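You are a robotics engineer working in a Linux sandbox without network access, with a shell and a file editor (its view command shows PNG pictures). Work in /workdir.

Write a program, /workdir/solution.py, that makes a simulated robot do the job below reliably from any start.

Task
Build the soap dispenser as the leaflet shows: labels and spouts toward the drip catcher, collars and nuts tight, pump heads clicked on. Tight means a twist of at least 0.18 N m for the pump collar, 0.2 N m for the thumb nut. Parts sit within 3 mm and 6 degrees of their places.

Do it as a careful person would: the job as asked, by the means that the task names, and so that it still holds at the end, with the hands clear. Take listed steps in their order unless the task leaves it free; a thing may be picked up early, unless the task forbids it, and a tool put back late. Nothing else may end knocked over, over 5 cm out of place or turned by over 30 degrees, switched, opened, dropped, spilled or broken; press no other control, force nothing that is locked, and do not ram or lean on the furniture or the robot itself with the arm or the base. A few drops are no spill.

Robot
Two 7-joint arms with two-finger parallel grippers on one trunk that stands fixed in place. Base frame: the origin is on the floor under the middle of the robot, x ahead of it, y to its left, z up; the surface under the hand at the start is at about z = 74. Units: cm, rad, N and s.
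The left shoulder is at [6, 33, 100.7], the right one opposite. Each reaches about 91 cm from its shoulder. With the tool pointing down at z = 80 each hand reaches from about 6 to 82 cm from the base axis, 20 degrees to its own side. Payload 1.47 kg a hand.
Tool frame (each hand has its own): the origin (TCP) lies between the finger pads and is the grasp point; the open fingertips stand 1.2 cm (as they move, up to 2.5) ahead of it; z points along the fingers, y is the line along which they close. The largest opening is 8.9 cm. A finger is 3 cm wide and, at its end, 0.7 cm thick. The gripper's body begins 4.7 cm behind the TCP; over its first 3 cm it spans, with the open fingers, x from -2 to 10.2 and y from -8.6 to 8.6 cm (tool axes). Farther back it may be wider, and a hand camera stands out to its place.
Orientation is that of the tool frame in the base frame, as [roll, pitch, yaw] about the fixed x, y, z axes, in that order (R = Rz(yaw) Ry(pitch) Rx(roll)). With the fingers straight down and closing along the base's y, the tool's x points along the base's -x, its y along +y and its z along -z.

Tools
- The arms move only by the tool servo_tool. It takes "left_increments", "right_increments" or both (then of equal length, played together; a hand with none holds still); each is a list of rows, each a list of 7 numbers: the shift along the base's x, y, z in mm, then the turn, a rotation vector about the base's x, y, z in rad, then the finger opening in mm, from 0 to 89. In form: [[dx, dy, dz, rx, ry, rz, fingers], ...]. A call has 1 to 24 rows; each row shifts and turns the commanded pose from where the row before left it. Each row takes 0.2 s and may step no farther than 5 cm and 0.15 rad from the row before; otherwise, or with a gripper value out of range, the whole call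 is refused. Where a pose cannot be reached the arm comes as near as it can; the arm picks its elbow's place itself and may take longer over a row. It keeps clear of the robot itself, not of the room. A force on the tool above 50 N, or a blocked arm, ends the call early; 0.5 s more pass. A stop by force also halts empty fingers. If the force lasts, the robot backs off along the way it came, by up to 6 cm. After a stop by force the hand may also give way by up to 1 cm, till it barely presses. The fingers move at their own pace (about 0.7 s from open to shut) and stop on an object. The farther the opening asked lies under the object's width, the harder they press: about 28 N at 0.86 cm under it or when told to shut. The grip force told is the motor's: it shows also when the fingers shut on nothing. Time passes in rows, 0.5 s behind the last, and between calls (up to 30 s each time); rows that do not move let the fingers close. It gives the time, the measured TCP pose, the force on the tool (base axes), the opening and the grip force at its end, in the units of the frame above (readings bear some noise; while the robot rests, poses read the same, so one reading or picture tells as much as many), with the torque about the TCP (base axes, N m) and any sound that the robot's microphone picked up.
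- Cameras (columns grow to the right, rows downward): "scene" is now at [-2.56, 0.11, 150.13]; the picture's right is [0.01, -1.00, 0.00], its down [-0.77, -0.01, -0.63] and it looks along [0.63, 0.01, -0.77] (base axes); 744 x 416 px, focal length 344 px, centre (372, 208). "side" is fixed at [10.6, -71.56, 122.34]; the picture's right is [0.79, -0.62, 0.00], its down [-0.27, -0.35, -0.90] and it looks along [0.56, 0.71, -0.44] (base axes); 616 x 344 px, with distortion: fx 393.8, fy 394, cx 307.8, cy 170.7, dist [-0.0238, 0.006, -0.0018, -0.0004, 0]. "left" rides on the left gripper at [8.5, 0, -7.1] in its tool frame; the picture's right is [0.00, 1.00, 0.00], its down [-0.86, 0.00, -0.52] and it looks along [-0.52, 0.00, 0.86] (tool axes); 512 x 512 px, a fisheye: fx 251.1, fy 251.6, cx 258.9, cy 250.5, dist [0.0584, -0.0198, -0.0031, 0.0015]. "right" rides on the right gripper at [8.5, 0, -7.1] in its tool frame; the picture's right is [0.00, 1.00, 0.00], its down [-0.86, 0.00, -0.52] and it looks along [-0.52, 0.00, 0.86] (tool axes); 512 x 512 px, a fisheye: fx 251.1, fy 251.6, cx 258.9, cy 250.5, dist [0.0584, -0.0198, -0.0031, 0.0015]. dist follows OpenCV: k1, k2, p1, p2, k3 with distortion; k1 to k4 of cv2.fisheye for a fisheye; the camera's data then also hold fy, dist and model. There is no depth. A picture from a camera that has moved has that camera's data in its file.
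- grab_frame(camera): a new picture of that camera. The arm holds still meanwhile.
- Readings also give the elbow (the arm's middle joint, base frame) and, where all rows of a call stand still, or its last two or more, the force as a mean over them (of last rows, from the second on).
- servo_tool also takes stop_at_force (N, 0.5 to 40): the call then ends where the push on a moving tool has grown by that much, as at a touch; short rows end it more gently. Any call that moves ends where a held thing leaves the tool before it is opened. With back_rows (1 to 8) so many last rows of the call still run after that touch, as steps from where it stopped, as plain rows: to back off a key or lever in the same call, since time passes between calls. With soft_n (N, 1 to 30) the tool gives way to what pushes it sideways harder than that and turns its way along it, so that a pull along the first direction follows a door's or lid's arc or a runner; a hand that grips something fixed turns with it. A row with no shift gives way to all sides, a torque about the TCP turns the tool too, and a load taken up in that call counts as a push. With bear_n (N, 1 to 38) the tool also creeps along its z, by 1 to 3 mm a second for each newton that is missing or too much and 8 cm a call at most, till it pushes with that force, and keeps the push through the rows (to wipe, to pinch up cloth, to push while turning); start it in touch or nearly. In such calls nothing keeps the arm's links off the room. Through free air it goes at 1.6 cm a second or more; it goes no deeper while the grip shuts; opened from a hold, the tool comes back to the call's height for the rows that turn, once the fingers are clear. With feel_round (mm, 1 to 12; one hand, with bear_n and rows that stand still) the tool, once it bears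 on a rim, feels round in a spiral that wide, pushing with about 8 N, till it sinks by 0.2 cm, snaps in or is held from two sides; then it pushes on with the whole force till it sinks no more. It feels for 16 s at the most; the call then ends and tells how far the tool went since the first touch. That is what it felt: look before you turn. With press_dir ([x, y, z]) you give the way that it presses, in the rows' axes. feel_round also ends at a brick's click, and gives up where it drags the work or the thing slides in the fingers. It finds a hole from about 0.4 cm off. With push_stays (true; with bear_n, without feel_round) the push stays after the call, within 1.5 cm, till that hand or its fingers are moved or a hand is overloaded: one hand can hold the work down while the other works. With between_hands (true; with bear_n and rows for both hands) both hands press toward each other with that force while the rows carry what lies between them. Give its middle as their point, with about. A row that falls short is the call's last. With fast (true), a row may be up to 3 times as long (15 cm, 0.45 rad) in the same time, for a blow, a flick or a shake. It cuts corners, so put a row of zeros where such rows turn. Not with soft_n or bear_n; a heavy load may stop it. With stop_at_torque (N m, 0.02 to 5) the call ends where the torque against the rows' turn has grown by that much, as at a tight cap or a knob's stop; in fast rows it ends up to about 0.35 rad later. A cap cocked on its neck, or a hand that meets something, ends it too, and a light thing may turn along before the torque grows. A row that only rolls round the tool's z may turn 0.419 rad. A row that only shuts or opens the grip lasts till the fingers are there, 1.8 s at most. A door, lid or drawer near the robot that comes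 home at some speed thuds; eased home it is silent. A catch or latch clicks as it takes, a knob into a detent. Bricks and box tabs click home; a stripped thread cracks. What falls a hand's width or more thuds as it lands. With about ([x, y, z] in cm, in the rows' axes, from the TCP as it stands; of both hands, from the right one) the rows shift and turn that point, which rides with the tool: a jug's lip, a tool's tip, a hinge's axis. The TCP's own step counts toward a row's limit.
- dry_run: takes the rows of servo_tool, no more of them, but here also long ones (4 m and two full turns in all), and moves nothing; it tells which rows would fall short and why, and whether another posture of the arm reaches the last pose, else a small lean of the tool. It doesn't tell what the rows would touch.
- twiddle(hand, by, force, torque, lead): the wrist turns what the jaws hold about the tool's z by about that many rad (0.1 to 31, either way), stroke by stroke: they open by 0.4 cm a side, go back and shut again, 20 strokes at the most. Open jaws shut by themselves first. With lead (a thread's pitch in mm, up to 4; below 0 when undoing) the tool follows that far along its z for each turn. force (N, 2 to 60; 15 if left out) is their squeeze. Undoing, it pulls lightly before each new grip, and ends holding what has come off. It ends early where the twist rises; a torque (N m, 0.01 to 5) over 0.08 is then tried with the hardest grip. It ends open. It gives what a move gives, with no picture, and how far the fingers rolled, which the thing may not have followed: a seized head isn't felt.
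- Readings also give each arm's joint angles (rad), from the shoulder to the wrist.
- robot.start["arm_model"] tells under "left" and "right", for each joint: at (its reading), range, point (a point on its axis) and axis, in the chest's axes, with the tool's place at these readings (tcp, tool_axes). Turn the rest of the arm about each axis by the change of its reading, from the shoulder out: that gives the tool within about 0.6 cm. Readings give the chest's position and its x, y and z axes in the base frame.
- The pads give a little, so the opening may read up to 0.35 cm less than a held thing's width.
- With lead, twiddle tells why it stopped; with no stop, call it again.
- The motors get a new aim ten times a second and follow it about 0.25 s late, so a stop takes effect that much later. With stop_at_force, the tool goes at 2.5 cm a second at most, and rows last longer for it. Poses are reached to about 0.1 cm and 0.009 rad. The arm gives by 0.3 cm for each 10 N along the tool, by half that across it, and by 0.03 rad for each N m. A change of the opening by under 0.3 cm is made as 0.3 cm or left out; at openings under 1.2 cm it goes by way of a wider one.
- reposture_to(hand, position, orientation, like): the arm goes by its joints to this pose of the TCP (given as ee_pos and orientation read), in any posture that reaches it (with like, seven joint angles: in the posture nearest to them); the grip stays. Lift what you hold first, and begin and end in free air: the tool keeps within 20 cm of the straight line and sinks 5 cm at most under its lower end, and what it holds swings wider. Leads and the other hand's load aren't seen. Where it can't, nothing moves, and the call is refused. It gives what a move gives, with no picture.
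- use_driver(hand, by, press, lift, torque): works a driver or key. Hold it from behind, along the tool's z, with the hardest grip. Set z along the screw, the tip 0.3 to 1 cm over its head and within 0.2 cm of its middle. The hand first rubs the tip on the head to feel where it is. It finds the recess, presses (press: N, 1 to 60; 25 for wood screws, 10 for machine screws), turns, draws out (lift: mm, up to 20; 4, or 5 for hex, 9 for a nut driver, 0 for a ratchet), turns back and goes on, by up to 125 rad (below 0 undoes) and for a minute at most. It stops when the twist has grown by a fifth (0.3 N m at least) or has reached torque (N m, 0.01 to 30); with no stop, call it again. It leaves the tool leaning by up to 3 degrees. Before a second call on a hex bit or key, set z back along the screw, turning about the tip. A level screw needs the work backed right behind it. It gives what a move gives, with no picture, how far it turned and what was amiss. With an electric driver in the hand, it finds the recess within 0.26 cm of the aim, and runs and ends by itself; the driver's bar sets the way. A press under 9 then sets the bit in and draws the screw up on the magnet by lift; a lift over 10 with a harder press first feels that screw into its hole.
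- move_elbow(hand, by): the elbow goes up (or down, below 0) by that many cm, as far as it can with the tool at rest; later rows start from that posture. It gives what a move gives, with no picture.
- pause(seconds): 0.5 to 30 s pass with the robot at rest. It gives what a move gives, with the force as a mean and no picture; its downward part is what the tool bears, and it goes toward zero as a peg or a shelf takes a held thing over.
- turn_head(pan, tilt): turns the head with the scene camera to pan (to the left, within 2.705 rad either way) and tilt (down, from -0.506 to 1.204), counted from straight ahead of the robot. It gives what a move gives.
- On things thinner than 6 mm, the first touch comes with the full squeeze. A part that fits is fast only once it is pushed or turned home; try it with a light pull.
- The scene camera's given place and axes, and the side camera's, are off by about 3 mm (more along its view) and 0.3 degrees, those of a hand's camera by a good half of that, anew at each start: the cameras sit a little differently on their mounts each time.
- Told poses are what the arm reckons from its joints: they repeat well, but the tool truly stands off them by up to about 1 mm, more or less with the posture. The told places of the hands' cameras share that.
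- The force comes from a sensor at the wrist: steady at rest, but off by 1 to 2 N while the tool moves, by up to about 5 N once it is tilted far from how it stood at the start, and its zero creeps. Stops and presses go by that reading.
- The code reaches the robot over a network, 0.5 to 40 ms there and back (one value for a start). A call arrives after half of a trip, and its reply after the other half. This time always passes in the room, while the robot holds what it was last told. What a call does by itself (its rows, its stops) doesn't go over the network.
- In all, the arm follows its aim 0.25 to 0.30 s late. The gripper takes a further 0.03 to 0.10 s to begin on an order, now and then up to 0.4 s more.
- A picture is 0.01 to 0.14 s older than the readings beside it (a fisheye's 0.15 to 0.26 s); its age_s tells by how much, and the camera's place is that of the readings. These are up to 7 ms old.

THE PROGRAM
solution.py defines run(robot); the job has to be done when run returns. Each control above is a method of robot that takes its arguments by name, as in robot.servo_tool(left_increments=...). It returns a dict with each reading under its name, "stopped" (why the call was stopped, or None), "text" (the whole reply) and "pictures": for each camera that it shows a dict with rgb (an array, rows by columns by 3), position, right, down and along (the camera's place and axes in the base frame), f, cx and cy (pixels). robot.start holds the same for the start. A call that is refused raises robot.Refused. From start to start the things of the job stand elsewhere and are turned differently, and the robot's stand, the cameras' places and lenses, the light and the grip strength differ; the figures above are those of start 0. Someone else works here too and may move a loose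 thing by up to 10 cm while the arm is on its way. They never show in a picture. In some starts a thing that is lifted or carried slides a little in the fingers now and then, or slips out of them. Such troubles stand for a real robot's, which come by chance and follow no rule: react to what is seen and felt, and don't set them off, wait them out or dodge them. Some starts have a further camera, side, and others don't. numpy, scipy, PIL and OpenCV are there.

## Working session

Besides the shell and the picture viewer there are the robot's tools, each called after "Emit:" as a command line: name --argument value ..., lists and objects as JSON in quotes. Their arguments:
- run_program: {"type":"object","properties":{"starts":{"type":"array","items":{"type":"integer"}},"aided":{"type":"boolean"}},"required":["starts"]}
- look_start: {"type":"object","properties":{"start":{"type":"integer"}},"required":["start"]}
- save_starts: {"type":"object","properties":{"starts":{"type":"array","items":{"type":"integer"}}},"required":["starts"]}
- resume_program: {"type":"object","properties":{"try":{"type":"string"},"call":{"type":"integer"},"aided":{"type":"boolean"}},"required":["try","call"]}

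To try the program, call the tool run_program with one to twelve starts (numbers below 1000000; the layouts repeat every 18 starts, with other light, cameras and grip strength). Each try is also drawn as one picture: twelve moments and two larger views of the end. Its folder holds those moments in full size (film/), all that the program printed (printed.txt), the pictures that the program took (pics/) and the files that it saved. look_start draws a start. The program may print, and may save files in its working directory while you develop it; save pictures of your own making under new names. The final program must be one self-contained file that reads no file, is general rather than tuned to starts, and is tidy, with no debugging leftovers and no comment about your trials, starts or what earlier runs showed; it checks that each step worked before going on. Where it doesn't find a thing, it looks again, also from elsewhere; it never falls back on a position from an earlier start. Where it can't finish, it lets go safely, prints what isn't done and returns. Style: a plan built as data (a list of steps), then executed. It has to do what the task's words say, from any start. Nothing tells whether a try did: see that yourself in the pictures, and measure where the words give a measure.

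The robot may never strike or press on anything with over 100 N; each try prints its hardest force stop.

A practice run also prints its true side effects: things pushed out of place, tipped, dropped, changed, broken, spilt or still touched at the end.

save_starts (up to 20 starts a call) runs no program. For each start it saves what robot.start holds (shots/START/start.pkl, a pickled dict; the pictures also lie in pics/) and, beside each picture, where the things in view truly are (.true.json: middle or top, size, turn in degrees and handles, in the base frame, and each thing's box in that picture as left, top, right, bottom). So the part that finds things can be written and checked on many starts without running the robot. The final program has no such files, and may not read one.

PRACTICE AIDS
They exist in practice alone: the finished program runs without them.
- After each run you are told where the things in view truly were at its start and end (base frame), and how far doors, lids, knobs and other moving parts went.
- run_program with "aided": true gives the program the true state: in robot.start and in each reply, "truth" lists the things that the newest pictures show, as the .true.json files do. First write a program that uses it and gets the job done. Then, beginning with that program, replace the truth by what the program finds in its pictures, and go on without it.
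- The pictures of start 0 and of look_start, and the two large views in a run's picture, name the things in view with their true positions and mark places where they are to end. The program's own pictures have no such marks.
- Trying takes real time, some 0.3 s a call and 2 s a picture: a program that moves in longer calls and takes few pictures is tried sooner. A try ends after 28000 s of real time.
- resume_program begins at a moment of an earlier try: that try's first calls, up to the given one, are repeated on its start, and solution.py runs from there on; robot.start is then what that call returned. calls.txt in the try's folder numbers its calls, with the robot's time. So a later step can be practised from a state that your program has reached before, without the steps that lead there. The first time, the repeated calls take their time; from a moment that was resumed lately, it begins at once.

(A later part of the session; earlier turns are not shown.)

```bash
cd /workdir && cat src/d_parts.py src/e_find.py src/f_hand.py
```

```text
# ---------------------------------------------------------------- the things of the job (cm)

TRAY_FLOOR = 0.4
RACK_FLOOR = 0.6
PITCH = 7.0
POST_Y = 12.5
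WELL_X = -6.1
POCKET_FLOOR = 1.2


@dataclass(frozen=True)
class Tint:
    """Ranges of brightness, redness and blueness, as logs against the table's wood."""
    light: tuple
    red: tuple = (-0.21, -0.12)
    blue: tuple = (0.2, 0.38)

    def likeness(self, colours):
        low, high = np.array([self.light, self.red, self.blue]).T
        excess = np.maximum(np.maximum(low - colours, colours - high), 0) / (0.2, 0.05, 0.07)
        return np.exp(-(excess ** 2).sum(-1))


BROWN = Tint((-1.3, -0.55), (0.25, 0.45), (-0.45, -0.05))
CREAM = Tint((0.0, 0.5), (-0.14, -0.09), (0.1, 0.19))
GREEN = Tint((-1.1, -0.1), (-0.7, -0.35), (-0.1, 0.15))
GOLD = Tint((-1.1, 0.7), (-0.2, 0.12), (-0.9, -0.2))
PALE = Tint((-0.05, 0.9))
GREY = Tint((-0.8, 0.9))
DARK = Tint((-1.8, -0.15), blue=(0.2, 0.45))


@dataclass(frozen=True, eq=False)
class Kind:
    """What a thing looks like. Face and beside are points on its top and just off it."""
    shape: Shape
    tint: Tint
    face: np.ndarray
    beside: np.ndarray
    period: float
    cell: float = 0.3

    @property
    def twists(self):
        return np.eye(6)[[0, 1, 5] if self.period else [0, 1]]


def spots(z, *prisms):
    return np.vstack([prism.rim(z)[:, :3] for prism in prisms])


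def base_kind():
    pockets = [block(2.77, 2.77, 0, 3.2, 0, k * PITCH) for k in (-1, 0, 1)]
    plate = block(6.25, 14.5, 0, POCKET_FLOOR, -2.75)
    well, wall = block(2.1, 10.1, 0, 1.8, WELL_X), block(2.5, 10.55, 0, 1.8, WELL_X)
    posts = [cylinder(radius, 0, top, 0, y) for y in (-POST_Y, POST_Y)
             for radius, top in ((0.7, 10.55), (0.3, 12.65))]
    shape = Shape((block(3.2, 10.2, 0, 3.2), plate, wall, *posts),
                  (*(pocket.rim(3.2, -1) for pocket in pockets), well.rim(1.8, -1), wall.rim(1.8, 1),
                   plate.rim(POCKET_FLOOR, -1)))
    face = spots(POCKET_FLOOR, block(1, 9, 0, 0, WELL_X), *(block(5, 0.8, 0, 0, -2.75, y) for y in (-13, 13)))
    return Kind(shape, DARK, face, spots(POCKET_FLOOR, block(8, 16, 0, 0, -2.75)), 2 * math.pi)


def leaflet_kind():
    """An A3 sheet that leans back by 30 degrees on its stand."""
    sheet, slope = block(14.9, 21.0, 0, 0, 14.9).rim(0, 1), turn((0, -rad(60), 0))
    rim = np.column_stack([sheet[:, :3] @ slope.T + 0.55 * UP, sheet[:, 3:6] @ slope.T, sheet[:, 6]])
    stairs = [block((20 - front) / 2, 21.3, 0, (front + 2) * math.sqrt(3), (20 + front) / 2)
              for front in np.arange(-0.5, 14, 1.5)]
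    beside = block(0.4, 20, 0, 0, -1.2), block(1, 0.5, 0, 0, 1, -23), block(1, 0.5, 0, 0, 1, 23)
    return Kind(Shape(tuple(stairs), (rim,), opaque=False), PALE,
                spots(0.55, block(0.4, 20, 0, 0, 1.2)), spots(0.55, *beside), 2 * math.pi)


def tray_kind():
    walls = [block(0.15, 13, 0, 1.4, x) for x in (-9.85, 9.85)]
    walls += [block(10, 0.15, 0, 1.4, 0, y) for y in (-12.85, 12.85)]
    shape = Shape((block(10, 13, 0, TRAY_FLOOR), *walls), (Prism(9.72, 12.72, 1, 0, 0).rim(1.4, -1),))
    return Kind(shape, GREY, spots(1, block(9, 12, 0, 0)), spots(1, block(11, 14, 0, 0)), math.pi)


def rack_kind():
    """The tubes' rack is never searched for: it stands where they do."""
    shape = Shape((block(1.6, 8.0, 0, 5.3), block(3.1, 8.3, 0, 0.6)), ())
    return Kind(shape, BROWN, np.zeros((0, 3)), np.zeros((0, 3)), math.pi)


def bottle_kind(tint):
    body, neck = Pebble(2.67, 2.67, 0.38, 0.12, 9.2), cylinder(1.25, 9.2, 10.95)
    rims = neck.rim(10.95), cylinder(0.63, 0, 0).rim(10.95, -1)
    return Kind(Shape((body, neck), rims, (0, 1), soft_rims=(body.rim(9.0),)), tint,
                spots(9.2, block(2.1, 2.1, 0, 0)), spots(9.2, block(3.5, 3.5, 0, 0)), math.pi / 2)


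def tube_kind():
    stem, body, flange = cylinder(0.4, 11.3, 13.5), cylinder(0.7, 9.8, 11.3), cylinder(1.22, 9.5, 9.8)
    shape = Shape((stem, body, flange, cylinder(0.58, 6.7, 9.5), cylinder(0.28, 0, 6.7)),
                  (stem.rim(13.5), body.rim(11.3), flange.rim(9.8)), (0, 1, 3))
    return Kind(shape, PALE, spots(9.8, cylinder(0.9, 0, 0)), spots(9.8, cylinder(1.8, 0, 0)), 0, 0.15)


def ring_kind(tint, radius, foot, top, hole):
    ring = cylinder(radius, foot, top)
    shape = Shape((ring, cylinder(hole + 0.3, 0, top)),
                  (ring.rim(top), ring.rim(foot), cylinder(hole, 0, 0).rim(top)), (0,))
    return Kind(shape, tint, spots(top, cylinder((radius + hole) / 2, 0, 0)),
                spots(top, cylinder(radius + 0.6, 0, 0)), 0, 0.15)


def head_kind():
    cap, spout = cylinder(1.18, 0, 2.1), block(2.0, 0.35, 1.55, 2.0, -3.2)
    shape = Shape((cap, spout), (cap.rim(2.1), cap.rim(0), spout.rim(2.0), spout.rim(1.55)), (0,))
    return Kind(shape, DARK, spots(2.0, cylinder(0.7, 0, 0), block(1.7, 0.1, 0, 0, -3.2)),
                spots(2.0, block(3.9, 1.8, 0, 0, -2)), 2 * math.pi, 0.15)


def bar_kind():
    plate = block(2.5, 14.0, 0, 0.9)
    holes = [cylinder(1.76, 0, 0, 0, k * PITCH) for k in (-1, 0, 1)]
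    holes += [cylinder(0.34, 0, 0, 0, y) for y in (-POST_Y, POST_Y)]
    shape = Shape((plate,), (plate.rim(0.9), plate.rim(0), *(hole.rim(0.9) for hole in holes)))
    return Kind(shape, GREY, spots(0.9, *(block(1.6, 0.8, 0, 0, 0, y) for y in (-10.5, -3.5, 3.5, 10.5))),
                spots(0.9, block(3.4, 14.9, 0, 0)), math.pi)


def catcher_kind():
    dish = block(2.0, 10.0, 0, 1.6)
    shape = Shape((dish,), (dish.rim(1.6, 1), dish.rim(0), block(1.74, 9.75, 0, 0).rim(1.6, -1)))
    return Kind(shape, PALE, spots(1.6, block(0.8, 8.8, 0, 0)), spots(1.6, block(3.0, 11.0, 0, 0)), math.pi)


BASE, LEAFLET, TRAY, RACK = base_kind(), leaflet_kind(), tray_kind(), rack_kind()
SHAMPOO, CONDITIONER, BODY_WASH = BOTTLES = tuple(map(bottle_kind, (BROWN, CREAM, GREEN)))
CATCHER, TUBE, BAR, HEAD = catcher_kind(), tube_kind(), bar_kind(), head_kind()
COLLAR, NUT = ring_kind(GREY, 1.59, 0, 1.7, 0.75), ring_kind(GOLD, 1.32, 0.45, 1.4, 0.33)


# ---------------------------------------------------------------- finding things

def around(pose, half):
    x, y = pose[:2, 3]
    return x - half, x + half, y - half, y + half


def chart(kind, views, points):
    """The views laid over the points: edge direction (as a doubled angle) and likeness of colour."""
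    total, weights = np.zeros(points.shape[:2] + (3,)), np.full(points.shape[:2], 0.003)
    for view in views:
        weight = view.worth(points)
        if weight.max() > 0:
            image = cv2.GaussianBlur(view.sample(view.colours, view.project(points)), (0, 0), 0.6)
            along_x, along_y = np.gradient(image * (1, 2, 2), axis=(0, 1))
            power = (along_x ** 2 + along_y ** 2).sum(2) + 0.05 ** 2
            total += weight[..., None] * np.dstack([(along_y ** 2 - along_x ** 2).sum(2) / power,
                                                    -2 * (along_x * along_y).sum(2) / power,
                                                    kind.tint.likeness(image)])
            weights += weight
    return cv2.GaussianBlur((total / weights[..., None]).astype(np.float32), (0, 0), 0.7)


def stencil(kind, yaw):
    """The kernel that answers to a thing of this kind, so turned, in a chart."""
    rims = np.vstack(kind.shape.rims + kind.shape.soft_rims)
    rims = rims[np.abs(rims[:, 2] - kind.face[0, 2]) < 0.7]
    half = int(np.abs(np.hypot(*np.vstack([rims[:, :2], kind.beside[:, :2]]).T)).max() / kind.cell) + 2
    kernel = np.zeros((2 * half + 1, 2 * half + 1, 3), np.float32)
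    doubled = 2 * (np.arctan2(rims[:, 4], rims[:, 3]) + yaw)
    for points, layer, weight in ((rims, 0, np.cos(doubled)), (rims, 1, np.sin(doubled)),
                                  (kind.face, 2, 0.8), (kind.beside, 2, -0.4)):
        cells = (points[:, :3] @ turn(UP * yaw).T / kind.cell).round().astype(int) + half
        np.add.at(kernel, (cells[:, 0], cells[:, 1], layer), weight / len(points))
    return kernel


def suspects(kind, views, area, z, count, yaws=None):
    """The likeliest poses in the area of a thing of this kind with its foot at z."""
    if yaws is None:
        yaws = np.arange(0, kind.period, 1.8 * kind.cell / kind.shape.radius) if kind.period else [0.0]
    rim = int(kind.shape.radius / kind.cell) + 8
    points = grid(np.add(area, np.array([-1, 1, -1, 1]) * rim * kind.cell), kind.cell, z + kind.face[0, 2])
    layers = cv2.split(chart(kind, views, points))
    points = points[rim:-rim, rim:-rim]
    best, turned = np.full(points.shape[:2], -1.0), np.zeros(points.shape[:2])
    for yaw in yaws:
        answer = sum(cv2.filter2D(layer, -1, kernel) for layer, kernel
                     in zip(layers, cv2.split(stencil(kind, yaw))))[rim:-rim, rim:-rim]
        turned[answer > best] = yaw
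        best = np.maximum(best, answer)
    poses = []
    while len(poses) < count and best.max() > 0.1:
        peak = np.unravel_index(best.argmax(), best.shape)
        poses.append(upright(*points[peak][:2], z, turned[peak]))
        best[np.linalg.norm(points - points[peak], axis=2) < 2] = -1
    return poses


def colouring(kind, pose, view):
    """How well the colour at the pose suits a thing of this kind, from 0.35 to 1."""
    face = apply(pose, kind.face)
    colours = view.sample(view.colours, view.project(face))[view.sees(face)]
    return 0.35 + 0.65 * min(1.0, kind.tint.likeness(colours).mean() / 0.7) if len(colours) else 1.0


def examine(kind, pose, view, swing=0.1):
    """Fit a standing thing in one view; gives how well its edges show (0 to 1), the share seen and the pose."""
    pose = fit(kind.shape, pose, [view], kind.twists, (0.7, 0.7, swing)[:len(kind.twists)])
    edges, share = support(kind.shape, pose, view)
    return edges * min(1.0, share / 0.25), share, pose


def sinking(kind, pose, view):
    """How far under this pose the view shows a thing that can only have gone straight down."""
    tries = [fit(kind.shape, shifted(pose, -depth * UP), [view], np.eye(6)[:3], (0.1, 0.1, 0.2), (5, 3, 2))
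             for depth in (0, 0.4, 0.8, 1.2)]
    best = max(tries, key=lambda p: support(kind.shape, p, view)[0] - 0.15 * abs(p[2, 3] - pose[2, 3]))
    sight = apply(pose, kind.face).mean(0) - view.eye
    gauge = UP - 0.7 * sight * sight[2] / (sight @ sight)      # a camera is least sure along its line of sight
    return (pose - best)[:3, 3] @ gauge / gauge[2]


def label_votes(kind, pose, view):
    """For each side of a bottle, a quarter turn apart from -x on: above 0 if it shows the label."""
    votes = np.zeros(4)
    for side in range(4):
        facing = pose @ upright(0, 0, 0, side * math.pi / 2)
        label, plain = (apply(facing, [(-2.7, y, z) for y in np.linspace(-1.3, 1.3, 5) for z in heights])
                        for heights in ((4.2, 5.0, 6.0, 6.8), (2.2, 2.5, 2.8, 8.1)))
        sight = apply(inverse(facing), view.eye) - (-2.7, 0, 5)
        square = -sight[0] / np.linalg.norm(sight)
        pixels = square * view.focal[0] / np.linalg.norm(sight)
        if square > 0.22 and pixels > 1.3 and view.sees(label).mean() > 0.7 and view.sees(plain).mean() > 0.2:
            inner, outer = (np.median(view.sample(view.colours, view.project(p))[view.sees(p), 0])
                            for p in (label, plain))
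            contrast = (inner - outer) * (-1 if kind is CONDITIONER else 1)
            votes[side] = np.clip((contrast - 0.4) / 0.25, -1, 1) * min(1.0, pixels / 2.5, square / 0.4)
    return votes


def calibrate(pose, views):
    """Fit the base and both hand cameras' mounts together; views are (hand, view) pairs."""
    twists, shape = BASE.twists, BASE.shape
    spread = np.r_[3, 3, 0.1, np.tile([0.15] * 3 + [0.003] * 3, 2), np.full(3 * len(views), 0.03)]
    state = np.zeros(len(spread))
    mounts = {"left": slice(3, 9), "right": slice(9, 15)}
    for reach in (6, 4, 3, 2, 2):
        now, rows = moved(pose, state[:3] @ twists), []
        for i, (hand, view) in enumerate(views):
            own = slice(15 + 3 * i, 18 + 3 * i)
            view.remount(moved(np.eye(4), state[mounts[hand]] + np.r_[state[own], 0, 0, 0]))
            points, normals, offsets, strength = view.find_edges(shape, now, reach)
            slopes = np.zeros((len(points), len(state)))
            slopes[:, :3] = view.drift(points, normals, twists, now[:3, 3])
            slopes[:, mounts[hand]] = -view.drift(points, normals, np.kron(np.eye(2), view.pose[:3, :3].T), view.eye)
            slopes[:, own] = slopes[:, mounts[hand]][:, :3]
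            rows.append((slopes, offsets, strength))
        state += robust_step(*map(np.concatenate, zip(*rows)), reach, state, spread)
    return moved(pose, state[:3] @ twists), {hand: moved(np.eye(4), state[at]) for hand, at in mounts.items()}


# ---------------------------------------------------------------- the hands

HANDS = ("left", "right")
SIDE = {"left": 1, "right": -1}
SHOULDER = {hand: np.array([6.0, 33.0 * SIDE[hand], 100.7]) for hand in HANDS}
FINGERS_DOWN = np.diag([1.0, -1.0, -1.0])
CAMERA = np.array([8.5, 0.0, -7.1])
WIDE_OPEN = 8.9
LEAST_REACH = 0.7


def tool_pose(state):
    """From x, y, z, the heading of the camera's side, and the fingers' lean that way and to its left."""
    x, y, z, yaw, ahead, aside = state
    return frame((x, y, z), turn(UP * yaw) @ turn((aside, -ahead, 0)) @ FINGERS_DOWN)


def tool_state(pose, near):
    """The inverse of tool_pose, with the heading wound up to lie nearest to the given one."""
    lean = math.acos(np.clip(-pose[2, 2], -1, 1)) * heading(bearing(pose[:3, 2]))
    yaw = near + wrap(yaw_of(turn(np.cross(UP, lean)) @ pose[:3, :3]) - near)
    return np.array([*pose[:3, 3], yaw, lean @ heading(yaw), lean @ heading(yaw + math.pi / 2)])


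def outward(hand, point):
    return bearing(np.subtract(point[:2], SHOULDER[hand][:2]))


def easy_heading(hand, point):
    """The heading that leaves the wrist the most room to roll either way."""
    return outward(hand, point) - SIDE[hand] * rad(20)


def spare_reach(hand, poses):
    axis = poses[..., :3, 2]
    flange = poses[..., :3, 3] - 24.68 * axis - SHOULDER[hand]
    along = (flange * axis).sum(-1)
    return 64.89 - np.hypot(along, np.linalg.norm(flange - along[..., None] * axis, axis=-1) - 7.6)


def elbow_room(poses):
    """How far the fingers and the hand's camera stay outside the robot's own space."""
    points = np.stack([poses[..., :2, 3], poses[..., :2, 3] + poses[..., :2, :3] @ CAMERA])
    shoulder = np.hypot(points[..., 0] - SHOULDER["left"][0], np.abs(points[..., 1]) - SHOULDER["left"][1])
    return np.minimum(shoulder - 20.5, points[..., 0] - 19).min(0)


def strain(hand, poses):
    """What these poses cost the arm in stretch, roll and a straight wrist; infinite if out of reach."""
    x, y, z = np.moveaxis(poses[..., :3, 3] - SHOULDER[hand], -1, 0)
    way, out = np.arctan2(y, x), np.hypot(x, y)
    roll = wrap(np.arctan2(poses[..., 0, 1], -poses[..., 1, 1]) - way + SIDE[hand] * rad(20))
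    lean = np.arcsin(np.clip((poses[..., 0, 2] * x + poses[..., 1, 2] * y) / out, -1, 1))
    aside = np.abs(poses[..., 1, 2] * x - poses[..., 0, 2] * y) / out
    wrist = out + 1j * z + (24.68j - 7.6) * np.exp(1j * lean)
    span = np.abs(wrist)
    bend = np.angle(wrist) - np.arccos(np.clip((344 + span ** 2) / (70.2 * span), -1, 1)) + rad(77) - lean
    spare, room = spare_reach(hand, poses), elbow_room(poses)
    cost = ((roll / 2.2) ** 4 + 0.1 * roll ** 2 + 0.3 * np.maximum(2.2 - spare, 0) ** 2
            + 0.8 * np.minimum(np.arctan2(aside + 0.05, bend), 1.4) ** 2 + 3 * aside ** 2
            + 0.08 * np.maximum(5 - room, 0) ** 2)
    return np.where((spare > LEAST_REACH) & (np.abs(roll) < rad(135)) & (span > 17) & (room > 0), cost, np.inf)


def in_reach(hand, pose):
    """The pose, brought toward the shoulder or away from the robot as far as the arm needs."""
    while spare_reach(hand, pose) < LEAST_REACH:
        pose = shifted(pose, -0.2 * heading(outward(hand, pose[:3, 3])))
    while elbow_room(pose) < 0:
        pose = shifted(pose, (0.2, 0, 0))
    return pose


def leaned_out(hand, pose):
    """The pose, leaned about its TCP as far as the arm needs to reach it."""
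    swing = np.cross(heading(outward(hand, pose[:3, 3])), UP)
    for angle in np.radians(np.arange(0, 30, 0.5)):
        leaned = moved(pose, np.r_[0, 0, 0, angle * swing])
        if spare_reach(hand, leaned) >= LEAST_REACH:
            break
    return in_reach(hand, leaned)


@cache
def hand_skin(opening):
    """Points all over the fingers, the gripper, its camera and the wrist, in the tool frame."""
    fingers = np.vstack([box_points(*box, 0.8 if i == 0 else 1.2) for i, box in enumerate(finger_boxes(opening))])
    rest = [((-2, -4.5, -7.7), (2, 4.5, -4.7), 1.4), ((-3.8, -5.2, -17), (3.8, 5.2, -7.7), 1.7),
            ((6.3, -2.1, -9.5), (10.3, 2.1, -4.7), 1.4), ((3, -2, -14), (10, 2, -8), 2.0),
            ((-5.5, -5.5, -30), (5.5, 5.5, -17), 3.0)]
    return np.vstack([fingers, fingers * (1, -1, 1), *(box_points(*box) for box in rest)])


HOVER = 7.0


@dataclass(frozen=True)
class Handling:
    """How a part is held and set in its place."""
    width: float               # between the pads
    opening: float             # on the way in and out
    tips: float                # height of the fingertips over the part's foot
    entry: float               # the straight way down to its seat
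    slack: float               # how far over its seat it may come to rest
    standoff: float            # how far the hand stands back to see the seat
    turns: tuple = (0,)        # turns of the part that are as good as none (degrees)
    headings: tuple = (0, 180)
    leans: tuple = (0, 5, 10, 15, 20, 25, 30)
    points: tuple = ((0, 0),)
    slants: tuple = (0,)       # leans along the line of the grip, good only for setting it aside

    def grasp(self, point, yaw, lean, slant):
        back = 1.05 * min(1.0, lean / rad(30))
        height = self.tips + (1.5 - back) * math.sin(lean) + self.width / 2 * abs(math.sin(slant))
        tool = tool_pose((*point, height, yaw, lean, slant))
        return shifted(tool, -tool[:3, :3] @ (-back, 0, fingertip(self.width)))

    @cached_property
    def grasps(self):
        """Tool poses in the part's frame, how little each is liked, and whether it is slanted."""
        options = [(point, *np.radians(angles)) for point in self.points
                   for angles in product(self.headings, self.leans, self.slants)]
        return (np.array([self.grasp(*option) for option in options]),
                np.array([2 * lean ** 2 + (y / 10) ** 2 + 20 * abs(slant) for (_, y), _, lean, slant in options]),
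                np.array([slant != 0 for *_, slant in options]))


ALL_ROUND = tuple(range(0, 360, 15))
HANDLING = {
    CATCHER: Handling(0.3, 2.5, 0.8, 3.0, 0.3, 4.0, (0, 180), (90, 270), (0, 8, 16), ((-1.87, 0), (1.87, 0))),
    **dict.fromkeys(BOTTLES, Handling(2.46, 4.4, 9.5, 3.6, 0.5, 7.0, (0,), tuple(range(0, 360, 10)),
                                      (0, 8, 16, 24, 32, 40, 46, 52))),
    TUBE: Handling(1.38, 3.2, 10.05, 11.0, 0.4, 3.0, ALL_ROUND, ALL_ROUND, (15, 22, 28, 35)),
    COLLAR: Handling(3.19, 4.5, 0.3, 5.8, 0.55, 4.0, ALL_ROUND, ALL_ROUND),
    BAR: Handling(4.99, 6.3, 0.15, 7.0, 0.5, 3.0, (0, 180), (90, 270), (0, 8, 16, 25),
                  tuple((0, y) for y in (-10, -7, -3.5, 0, 3.5, 7, 10)), (0, -3, 3, -6, 6)),
    NUT: Handling(2.56, 4.0, 0.25, 2.4, 0.5, 3.5, ALL_ROUND, ALL_ROUND, (0, 5, 10, 15, 20, 25, 30, 35)),
    HEAD: Handling(2.39, 4.0, 0.5, 2.6, 0.9, 3.5, (0,), (-20, -10, 0, 10, 20)),
}
```

```bash
cd /workdir && cat src/g_world.py src/h_plan.py src/i_arm.py
```

```text
# ---------------------------------------------------------------- what stands where

SEEN = 0.55                # the share of its edges that must show for a thing to count as found
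STILL_THERE = 0.38         # and for one that was found before


@dataclass(eq=False)
class Thing:
    name: str
    kind: Kind
    pose: np.ndarray
    loose: bool = True         # still waiting to be built in
    sure: bool = True          # its place is borne out by the last picture that should show it
    faced: bool = False        # a bottle whose label is known to lie on its -x side

    @property
    def radius(self):
        return self.kind.shape.radius


def gaps(points, things):
    """How near the points come to the table and to each solid of the things, up to 3 cm."""
    out = [min(3.0, points[:, 2].min() - TABLE)]
    for thing in things:
        shape, (x, y, z) = thing.kind.shape, thing.pose[:3, 3]
        near = points[points[:, 2] < z + shape.height + 3]
        near = near[np.hypot(near[:, 0] - x, near[:, 1] - y) < shape.radius + 3]
        if len(near):
            near = (near - (x, y, z)) @ thing.pose[:3, :3]
            out += [min(3.0, solid.distance(near, 0.2)) for solid in shape.solids]
        else:
            out += [3.0] * len(shape.solids)
    return np.array(out)


class World:
    def __init__(self):
        self.things = []

    def others(self, thing):
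        return [other for other in self.things if other is not thing]

    def of(self, kind):
        return [thing for thing in self.things if thing.kind is kind]

    def screened(self, view, kind, pose, thing=None):
        """The view of a thing at this pose, blind where the other things stand before it."""
        line = np.linspace(pose[:2, 3], view.eye[:2], 12)
        return view.past([(other.pose, other.kind.shape.solids) for other in self.others(thing)
                          if other.sure and other.kind not in (LEAFLET, TRAY) and np.linalg.norm(
                              line - other.pose[:2, 3], axis=1).min() < other.radius + kind.shape.radius])

    def taken(self, kind, pose, thing=None):
        """Whether a thing at this pose would stand inside another one."""
        core = apply(pose, np.vstack([kind.shape.skin * (0.7, 0.7, 0.6) + 0.3 * kind.shape.height * UP]))
        others = [other for other in self.others(thing) if other.sure and (kind, other.kind) != (TUBE, RACK)]
        return gaps(core, others)[1:].min(initial=1) < -0.3

    def floor(self, point):
        """The height of what a thing stands on at this point."""
        for tray in self.of(TRAY):
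            if tray.kind.shape.solids[0].gap(apply(inverse(tray.pose), point)) < 0:
                return TABLE + TRAY_FLOOR
        return TABLE

    def search(self, kind, views, area, count, thing=None, yaws=None):
        """Free places in the area that show a thing of this kind, the best first."""
        small = kind in (COLLAR, NUT, HEAD)
        z = TABLE + (RACK_FLOOR if kind is TUBE else TRAY_FLOOR if small else 0)
        found = []
        for pose in suspects(kind, views, area, z, count, yaws):
            if small:
                pose[2, 3] = self.floor(pose[:3, 3])
            worth = [view.worth(apply(pose, kind.face)).mean() for view in views]
            best = [self.screened(views[i], kind, pose, thing)
                    for i in np.argsort(worth)[::-1][:3] if worth[i] > 0.3 * max(worth)]
            tries = [examine(kind, pose, view) for view in best]
            marks = [mark * min(1.0, share / 0.5) * colouring(kind, fitted, view)
                     for view, (mark, share, fitted) in zip(best, tries)]
            if tries and not self.taken(kind, tries[np.argmax(marks)][2], thing):
                found.append(((max(marks) + np.mean(marks)) / 2, tries[np.argmax(marks)][2]))
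        return [pose for mark, pose in sorted(found, key=lambda f: -f[0]) if mark > SEEN]

    def discover(self, name, kind, count, views, area=BENCH, yaws=None):
        """Add things of this kind till there are so many; tells whether there are."""
        if len(self.of(kind)) < count:
            for pose in self.search(kind, views, area, count + 5, yaws=yaws):
                if len(self.of(kind)) < count and not self.taken(kind, pose):
                    self.things.append(Thing(name, kind, pose, loose=kind in HANDLING))
        return len(self.of(kind)) == count

    def check(self, thing, view, swing=0.1):
        return examine(thing.kind, thing.pose, self.screened(view, thing.kind, thing.pose, thing), swing)

    def pin(self, thing, view, swing=0.1):
        """Refit the thing near where it is thought to be; tells whether the view shows it there."""
        mark, _, pose = self.check(thing, view, swing)
        if mark > STILL_THERE:
            thing.pose, thing.sure = pose, True
        return mark > STILL_THERE

    def missing(self, thing, view):
        """Whether the view should show the thing well and doesn't."""
        mark, share, _ = self.check(thing, view)
        return share > 0.7 and mark < 0.33

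    def refind(self, thing, views, area):
        found = self.search(thing.kind, views, area, 6, thing)
        if found:
            thing.pose, thing.faced = found[0], False
        thing.sure = bool(found)
        return thing.sure

    def watch(self, view, besides):
        """Notice loose things that the view should show well and that have been moved."""
        for thing in self.others(besides):
            if thing.loose and view.worth(apply(thing.pose, thing.kind.face)).min() > 0.5 and self.missing(thing, view):
                self.refind(thing, [view], around(thing.pose, 12))

    def read_label(self, thing, views):
        """Turn a bottle's frame to its label, if the views tell on which side that is."""
        votes = sum(label_votes(thing.kind, thing.pose, self.screened(view, thing.kind, thing.pose, thing))
                    for view in views)
        second, first = np.sort(np.clip(votes, -1.5, 3))[-2:]
        if (first > 0.9 and second < 0.2) or (first > -0.2 and second < -0.7):
            thing.pose = thing.pose @ upright(0, 0, 0, votes.argmax() * math.pi / 2)
            thing.faced = True
        return thing.faced


# ---------------------------------------------------------------- planning

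@dataclass(frozen=True, eq=False)
class Leg:
    """One pick and place: the hand, its pose in the part's frame, and where the part goes."""
    cost: float
    hand: str
    grasp: np.ndarray
    goal: np.ndarray
    last: bool


def crowding(tool, rise, opening, things):
    """How tight it is for the hand at this pose and on the way up from it; infinite if it would touch."""
    skin = apply(tool, hand_skin(opening))
    room = gaps(np.vstack([skin + z * UP for z in np.linspace(0, rise, 4)]), things)
    return np.inf if room.min() < 0.05 else (np.maximum(1.2 - room[1:], 0) ** 2).sum()


class Planner:
    """Chooses how to move one thing among the others."""

    def __init__(self, thing, others, avoid=None):
        self.thing, self.others, self.avoid, self.handling = thing, others, avoid, HANDLING[thing.kind]
        self.grasps, self.dislike, slanted = self.handling.grasps
        self.unfit = np.where(slanted, np.inf, 0)
        self.pick = self.strains(thing.pose[None], HOVER) + self.dislike
        self.pick_room = cache(lambda grasp: self.room(thing.pose, grasp, HOVER))

    def strains(self, poses, rise):
        """By hand, pose and grasp."""
        tools = poses[:, None] @ self.grasps
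        return np.array([np.maximum(strain(hand, tools), strain(hand, shifted(tools, rise * UP)))
                         for hand in HANDS])

    def room(self, pose, grasp, rise):
        return crowding(pose @ self.grasps[grasp], rise, self.handling.opening, self.others)

    def cheapest(self, costs, poses, rise, last):
        best, tried = None, 0
        for index in np.argsort(costs, axis=None):
            hand, pose, grasp = np.unravel_index(index, costs.shape)
            cost = costs[hand, pose, grasp]
            if cost >= (best.cost if best else np.inf) or tried > (60 if best else 600):
                break
            cost += self.pick_room(grasp)
            if cost < (best.cost if best else np.inf):
                cost, tried = cost + self.room(poses[pose], grasp, rise), tried + 1
                if cost < (best.cost if best else np.inf):
                    best = Leg(cost, HANDS[hand], self.grasps[grasp], poses[pose], last)
        return best

    def direct(self, goals):
        swing = np.array([0.05 * wrap(yaw_of(goal) - yaw_of(self.thing.pose)) ** 2 for goal in goals])
        rise = self.handling.entry
        costs = self.pick + self.strains(goals, rise) + swing[:, None] + self.unfit
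        return self.cheapest(costs, goals, rise, True)

    def free_spots(self):
        """Poses on the open table where the thing could be set down, and what each costs."""
        kind, poses, costs = self.thing.kind, [], []
        outline = kind.shape.skin[kind.shape.skin[:, 2] < 0.2][::2]
        for x, y, _ in grid((35, 62, -42, 55), 5, 0).reshape(-1, 3):
            for yaw in np.arange(0, math.pi if kind.period == math.pi else 2 * math.pi, math.pi / 6):
                pose = upright(x, y, TABLE, yaw)
                points = apply(pose, outline)
                room = np.array([min(solid.gap(apply(inverse(other.pose), points)).min()
                                     for solid in other.kind.shape.solids[:2])
                                 - (9 if other is self.avoid else 4 if other.kind.shape.height > 4 else 0)
                                 for other in self.others if apart(other.pose, pose) < 12 + other.radius + self.thing.radius]
                                + [points[:, 0].min() - 24])
                if room.min() > 1.5:
                    poses.append(pose)
                    costs.append((np.maximum(5 - room, 0) ** 2).sum() / 10 + 0.02 * apart(pose, self.thing.pose))
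        return np.array(poses).reshape(-1, 4, 4), np.array(costs)

    def aside(self, goals=None):
        """A leg to a free spot; with goals, to one from which a second leg reaches them."""
        poses, costs = self.free_spots()
        if self.thing.kind is TUBE or not len(poses):
            return None
        rest = self.strains(poses, HOVER)
        if goals is not None:
            put = self.strains(goals, self.handling.entry) + self.dislike + self.unfit
            onward = np.full(put.shape, np.inf)
            for index in np.argsort(put, axis=None)[:min(200, np.isfinite(put).sum())]:
                at = np.unravel_index(index, put.shape)
                onward[at] = put[at] + self.room(goals[at[1]], at[2], self.handling.entry)
            costs = costs + (rest + onward.min(1, keepdims=True)).min((0, 2))
        return self.cheapest(self.pick + rest + costs[:, None] + 2, poses, HOVER, False)

    def toward(self, goal):
        """The next leg that brings the thing toward its goal, or None."""
        goals = np.array([goal @ upright(0, 0, 0, rad(angle)) for angle in self.handling.turns])
        legs = [self.direct(goals)]
        if not legs[0] or legs[0].cost > 6:
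            legs.append(self.aside(goals))
        return min(filter(None, legs), key=lambda leg: leg.cost, default=None)


def way_between(hand, start, end):
    """Tool poses about 1.5 cm apart from one tool state to another, all within reach."""
    count = math.ceil(max(np.linalg.norm(end[:3] - start[:3]) / 1.5, np.linalg.norm(end[3:] - start[3:]) / 0.1, 1))
    return [in_reach(hand, tool_pose(state)) for state in np.linspace(start, end, count + 1)[1:]]


def route(hand, start, end, skin, things):
    """The lowest way up, across and down between two tool states that keeps the skin clear, or None.

    Gives the states at its corners. Near its ends it may pass as close to things as the ends do.
    """
    def room(pose):
        return gaps(apply(pose, skin), things)

    ends = [(pose, room(pose)) for pose in map(tool_pose, (start, end))]

    def clear(pose, margin):
        need = np.minimum(*(there + margin / 8 * apart(pose, at) for at, there in ends))
        return (room(pose) > np.minimum(need, margin) - 0.25).all()

    lowest = max(start[2], end[2])
    for margin, height, back in product((1.6, 0.7), np.arange(lowest, max(lowest, 109) + 0.1, 2.0), (0, 10)):
        tops = [np.r_[state[0] - back * (state[0] > 50), state[1], height, state[3:]] for state in (start, end)]
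        states = [start, *tops, end]
        if all(room(tool_pose(top)).min() > 0.1 for top in tops) and all(
                clear(pose, margin) for a, b in zip(states, states[1:]) for pose in way_between(hand, a, b)):
            return states[1:]
    return None


# ---------------------------------------------------------------- moving the arms

class Setback(Exception):
    """Something didn't go as meant; the step may be tried again."""


class Dropped(Setback):
    pass


class FellShort(Setback):
    pass


class Arm:
    def __init__(self, robot, hand, readings):
        self.robot, self.hand, self.readings = robot, hand, readings
        self.mount = np.eye(4)
        self.aim, self.opening = self.pose, min(self.width, WIDE_OPEN)

    @property
    def pose(self):
        rotation = Rotation.from_euler("xyz", self.readings[f"{self.hand}_orientation"]).as_matrix()
        return frame(self.readings[f"{self.hand}_ee_pos"], rotation)

    @property
    def width(self):
        return self.readings[f"{self.hand}_grip_width"]

    @property
    def state(self):
        roll = SIDE[self.hand] * self.readings[f"{self.hand}_joint angles"][6]
        return tool_state(self.aim, outward(self.hand, self.aim[:3, 3]) + roll)

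    def note(self, reply):
        self.readings.update({key: value for key, value in reply.items() if key != "pictures"})
        return reply

    def play(self, poses, **options):
        """Play one row for each pose. Tells whether a touch that was asked for ended them."""
        self.heard = ""
        while poses:
            batch, poses = poses[:24], poses[24:]
            rows = [[*map(float, 10 * (new[:3, 3] - old[:3, 3])), *map(float, turn_between(new, old)),
                     10.0 * self.opening] for old, new in zip([self.aim, *batch], batch)]
            reply = self.note(self.robot.servo_tool(**{f"{self.hand}_increments": rows}, **options))
            self.heard += str(reply.get("heard", ""))
            short = "out of reach" in reply["text"]
            self.aim = self.pose if reply["stopped"] or short or "bear_n" in options else batch[-1]
            why = reply["stopped"] or ""
            if "left the tool" in why:
                raise Dropped("it slipped out of the fingers")
            if "as much as was asked" in why or ("feel_round" in options and "its limit" not in why):
                return True
            if why:
                raise Setback(why)
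            if short:
                raise FellShort("the arm fell short")
        return False

    def follow(self, states, pace=3.5):
        """Go straight from each tool state to the next, easing in and out, and come to rest."""
        poses, state = [], self.state
        for end in states:
            span = max(np.linalg.norm(end[:3] - state[:3]) / pace, np.abs(end[3:] - state[3:]).sum() / 0.13)
            if span > 1e-3:
                steps = np.ones(math.ceil(span) + 1)
                steps[[0, -1]] = 0.5
                poses += [in_reach(self.hand, tool_pose(state + share * (end - state)))
                          for share in np.cumsum(steps) / steps.sum()]
                poses.append(poses[-1])
            state = end
        poses += 2 * (poses[-1:] or [self.aim])
        self.play(subdivided(self.aim, poses))
        off = np.linalg.norm(self.pose[:3, 3] - self.aim[:3, 3])
        self.aim = blend(self.aim, self.pose, np.interp(off, (0.08, 0.2), (0.35, 1)))

    def glide(self, *poses, pace=2.5):
        self.follow([tool_state(pose, self.state[3]) for pose in poses], pace)

    def rise(self, height, pace=2.5):
        self.glide(shifted(self.aim, height * UP), pace=pace)

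    def lower(self, goal, force, beyond=0.0):
        """Go gently to the goal and so far beyond, unless touching. Gives how far over the goal it ended."""
        way = max(self.aim[2, 3] - goal[2, 3], 0.1)
        left = np.r_[np.arange(way - 0.5, 1.0, -0.5), np.arange(min(way, 1.0), -beyond, -0.15), -beyond]
        self.play([shifted(blend(goal, self.aim, max(z, 0) / way), min(z, 0) * UP) for z in left],
                  stop_at_force=force)
        return self.pose[2, 3] - goal[2, 3]

    def pull(self, height, force):
        """Go gently up; tells whether something held the hand back."""
        return self.play([shifted(self.aim, z * UP) for z in np.linspace(0, height, math.ceil(height / 0.4) + 1)[1:]],
                         stop_at_force=force)

    def press(self, force, rows=6, **options):
        self.play([self.aim] * rows, bear_n=force, press_dir=[0, 0, -1], **options)

    def grip(self, opening):
        self.opening = opening
        self.play([self.aim] * 3)

    def twiddle(self, **options):
        """Gives how far the fingers rolled and why they stopped."""
        reply = self.note(self.robot.twiddle(hand=self.hand, **options))
        self.aim, self.opening = self.pose, self.width
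        return float(reply.get("fingers rolled", 0)), reply["stopped"] or ""

    def look(self):
        picture = self.robot.grab_frame(camera=self.hand)["pictures"][self.hand]
        return View(picture, self.pose, self.width).remount(self.mount)


def blend(first, second, share):
    return moved(first, share * np.r_[second[:3, 3] - first[:3, 3], turn_between(second, first)])


def subdivided(start, poses):
    """The poses, with more between them wherever a step is too long for one row."""
    out = []
    for old, new in zip([start, *poses], poses):
        count = math.ceil(max(np.linalg.norm(new[:3, 3] - old[:3, 3]) / 4.8,
                              np.linalg.norm(turn_between(new, old)) / 0.145, 1))
        out += [blend(old, new, k / count) for k in range(1, count)] + [new]
    return out
```

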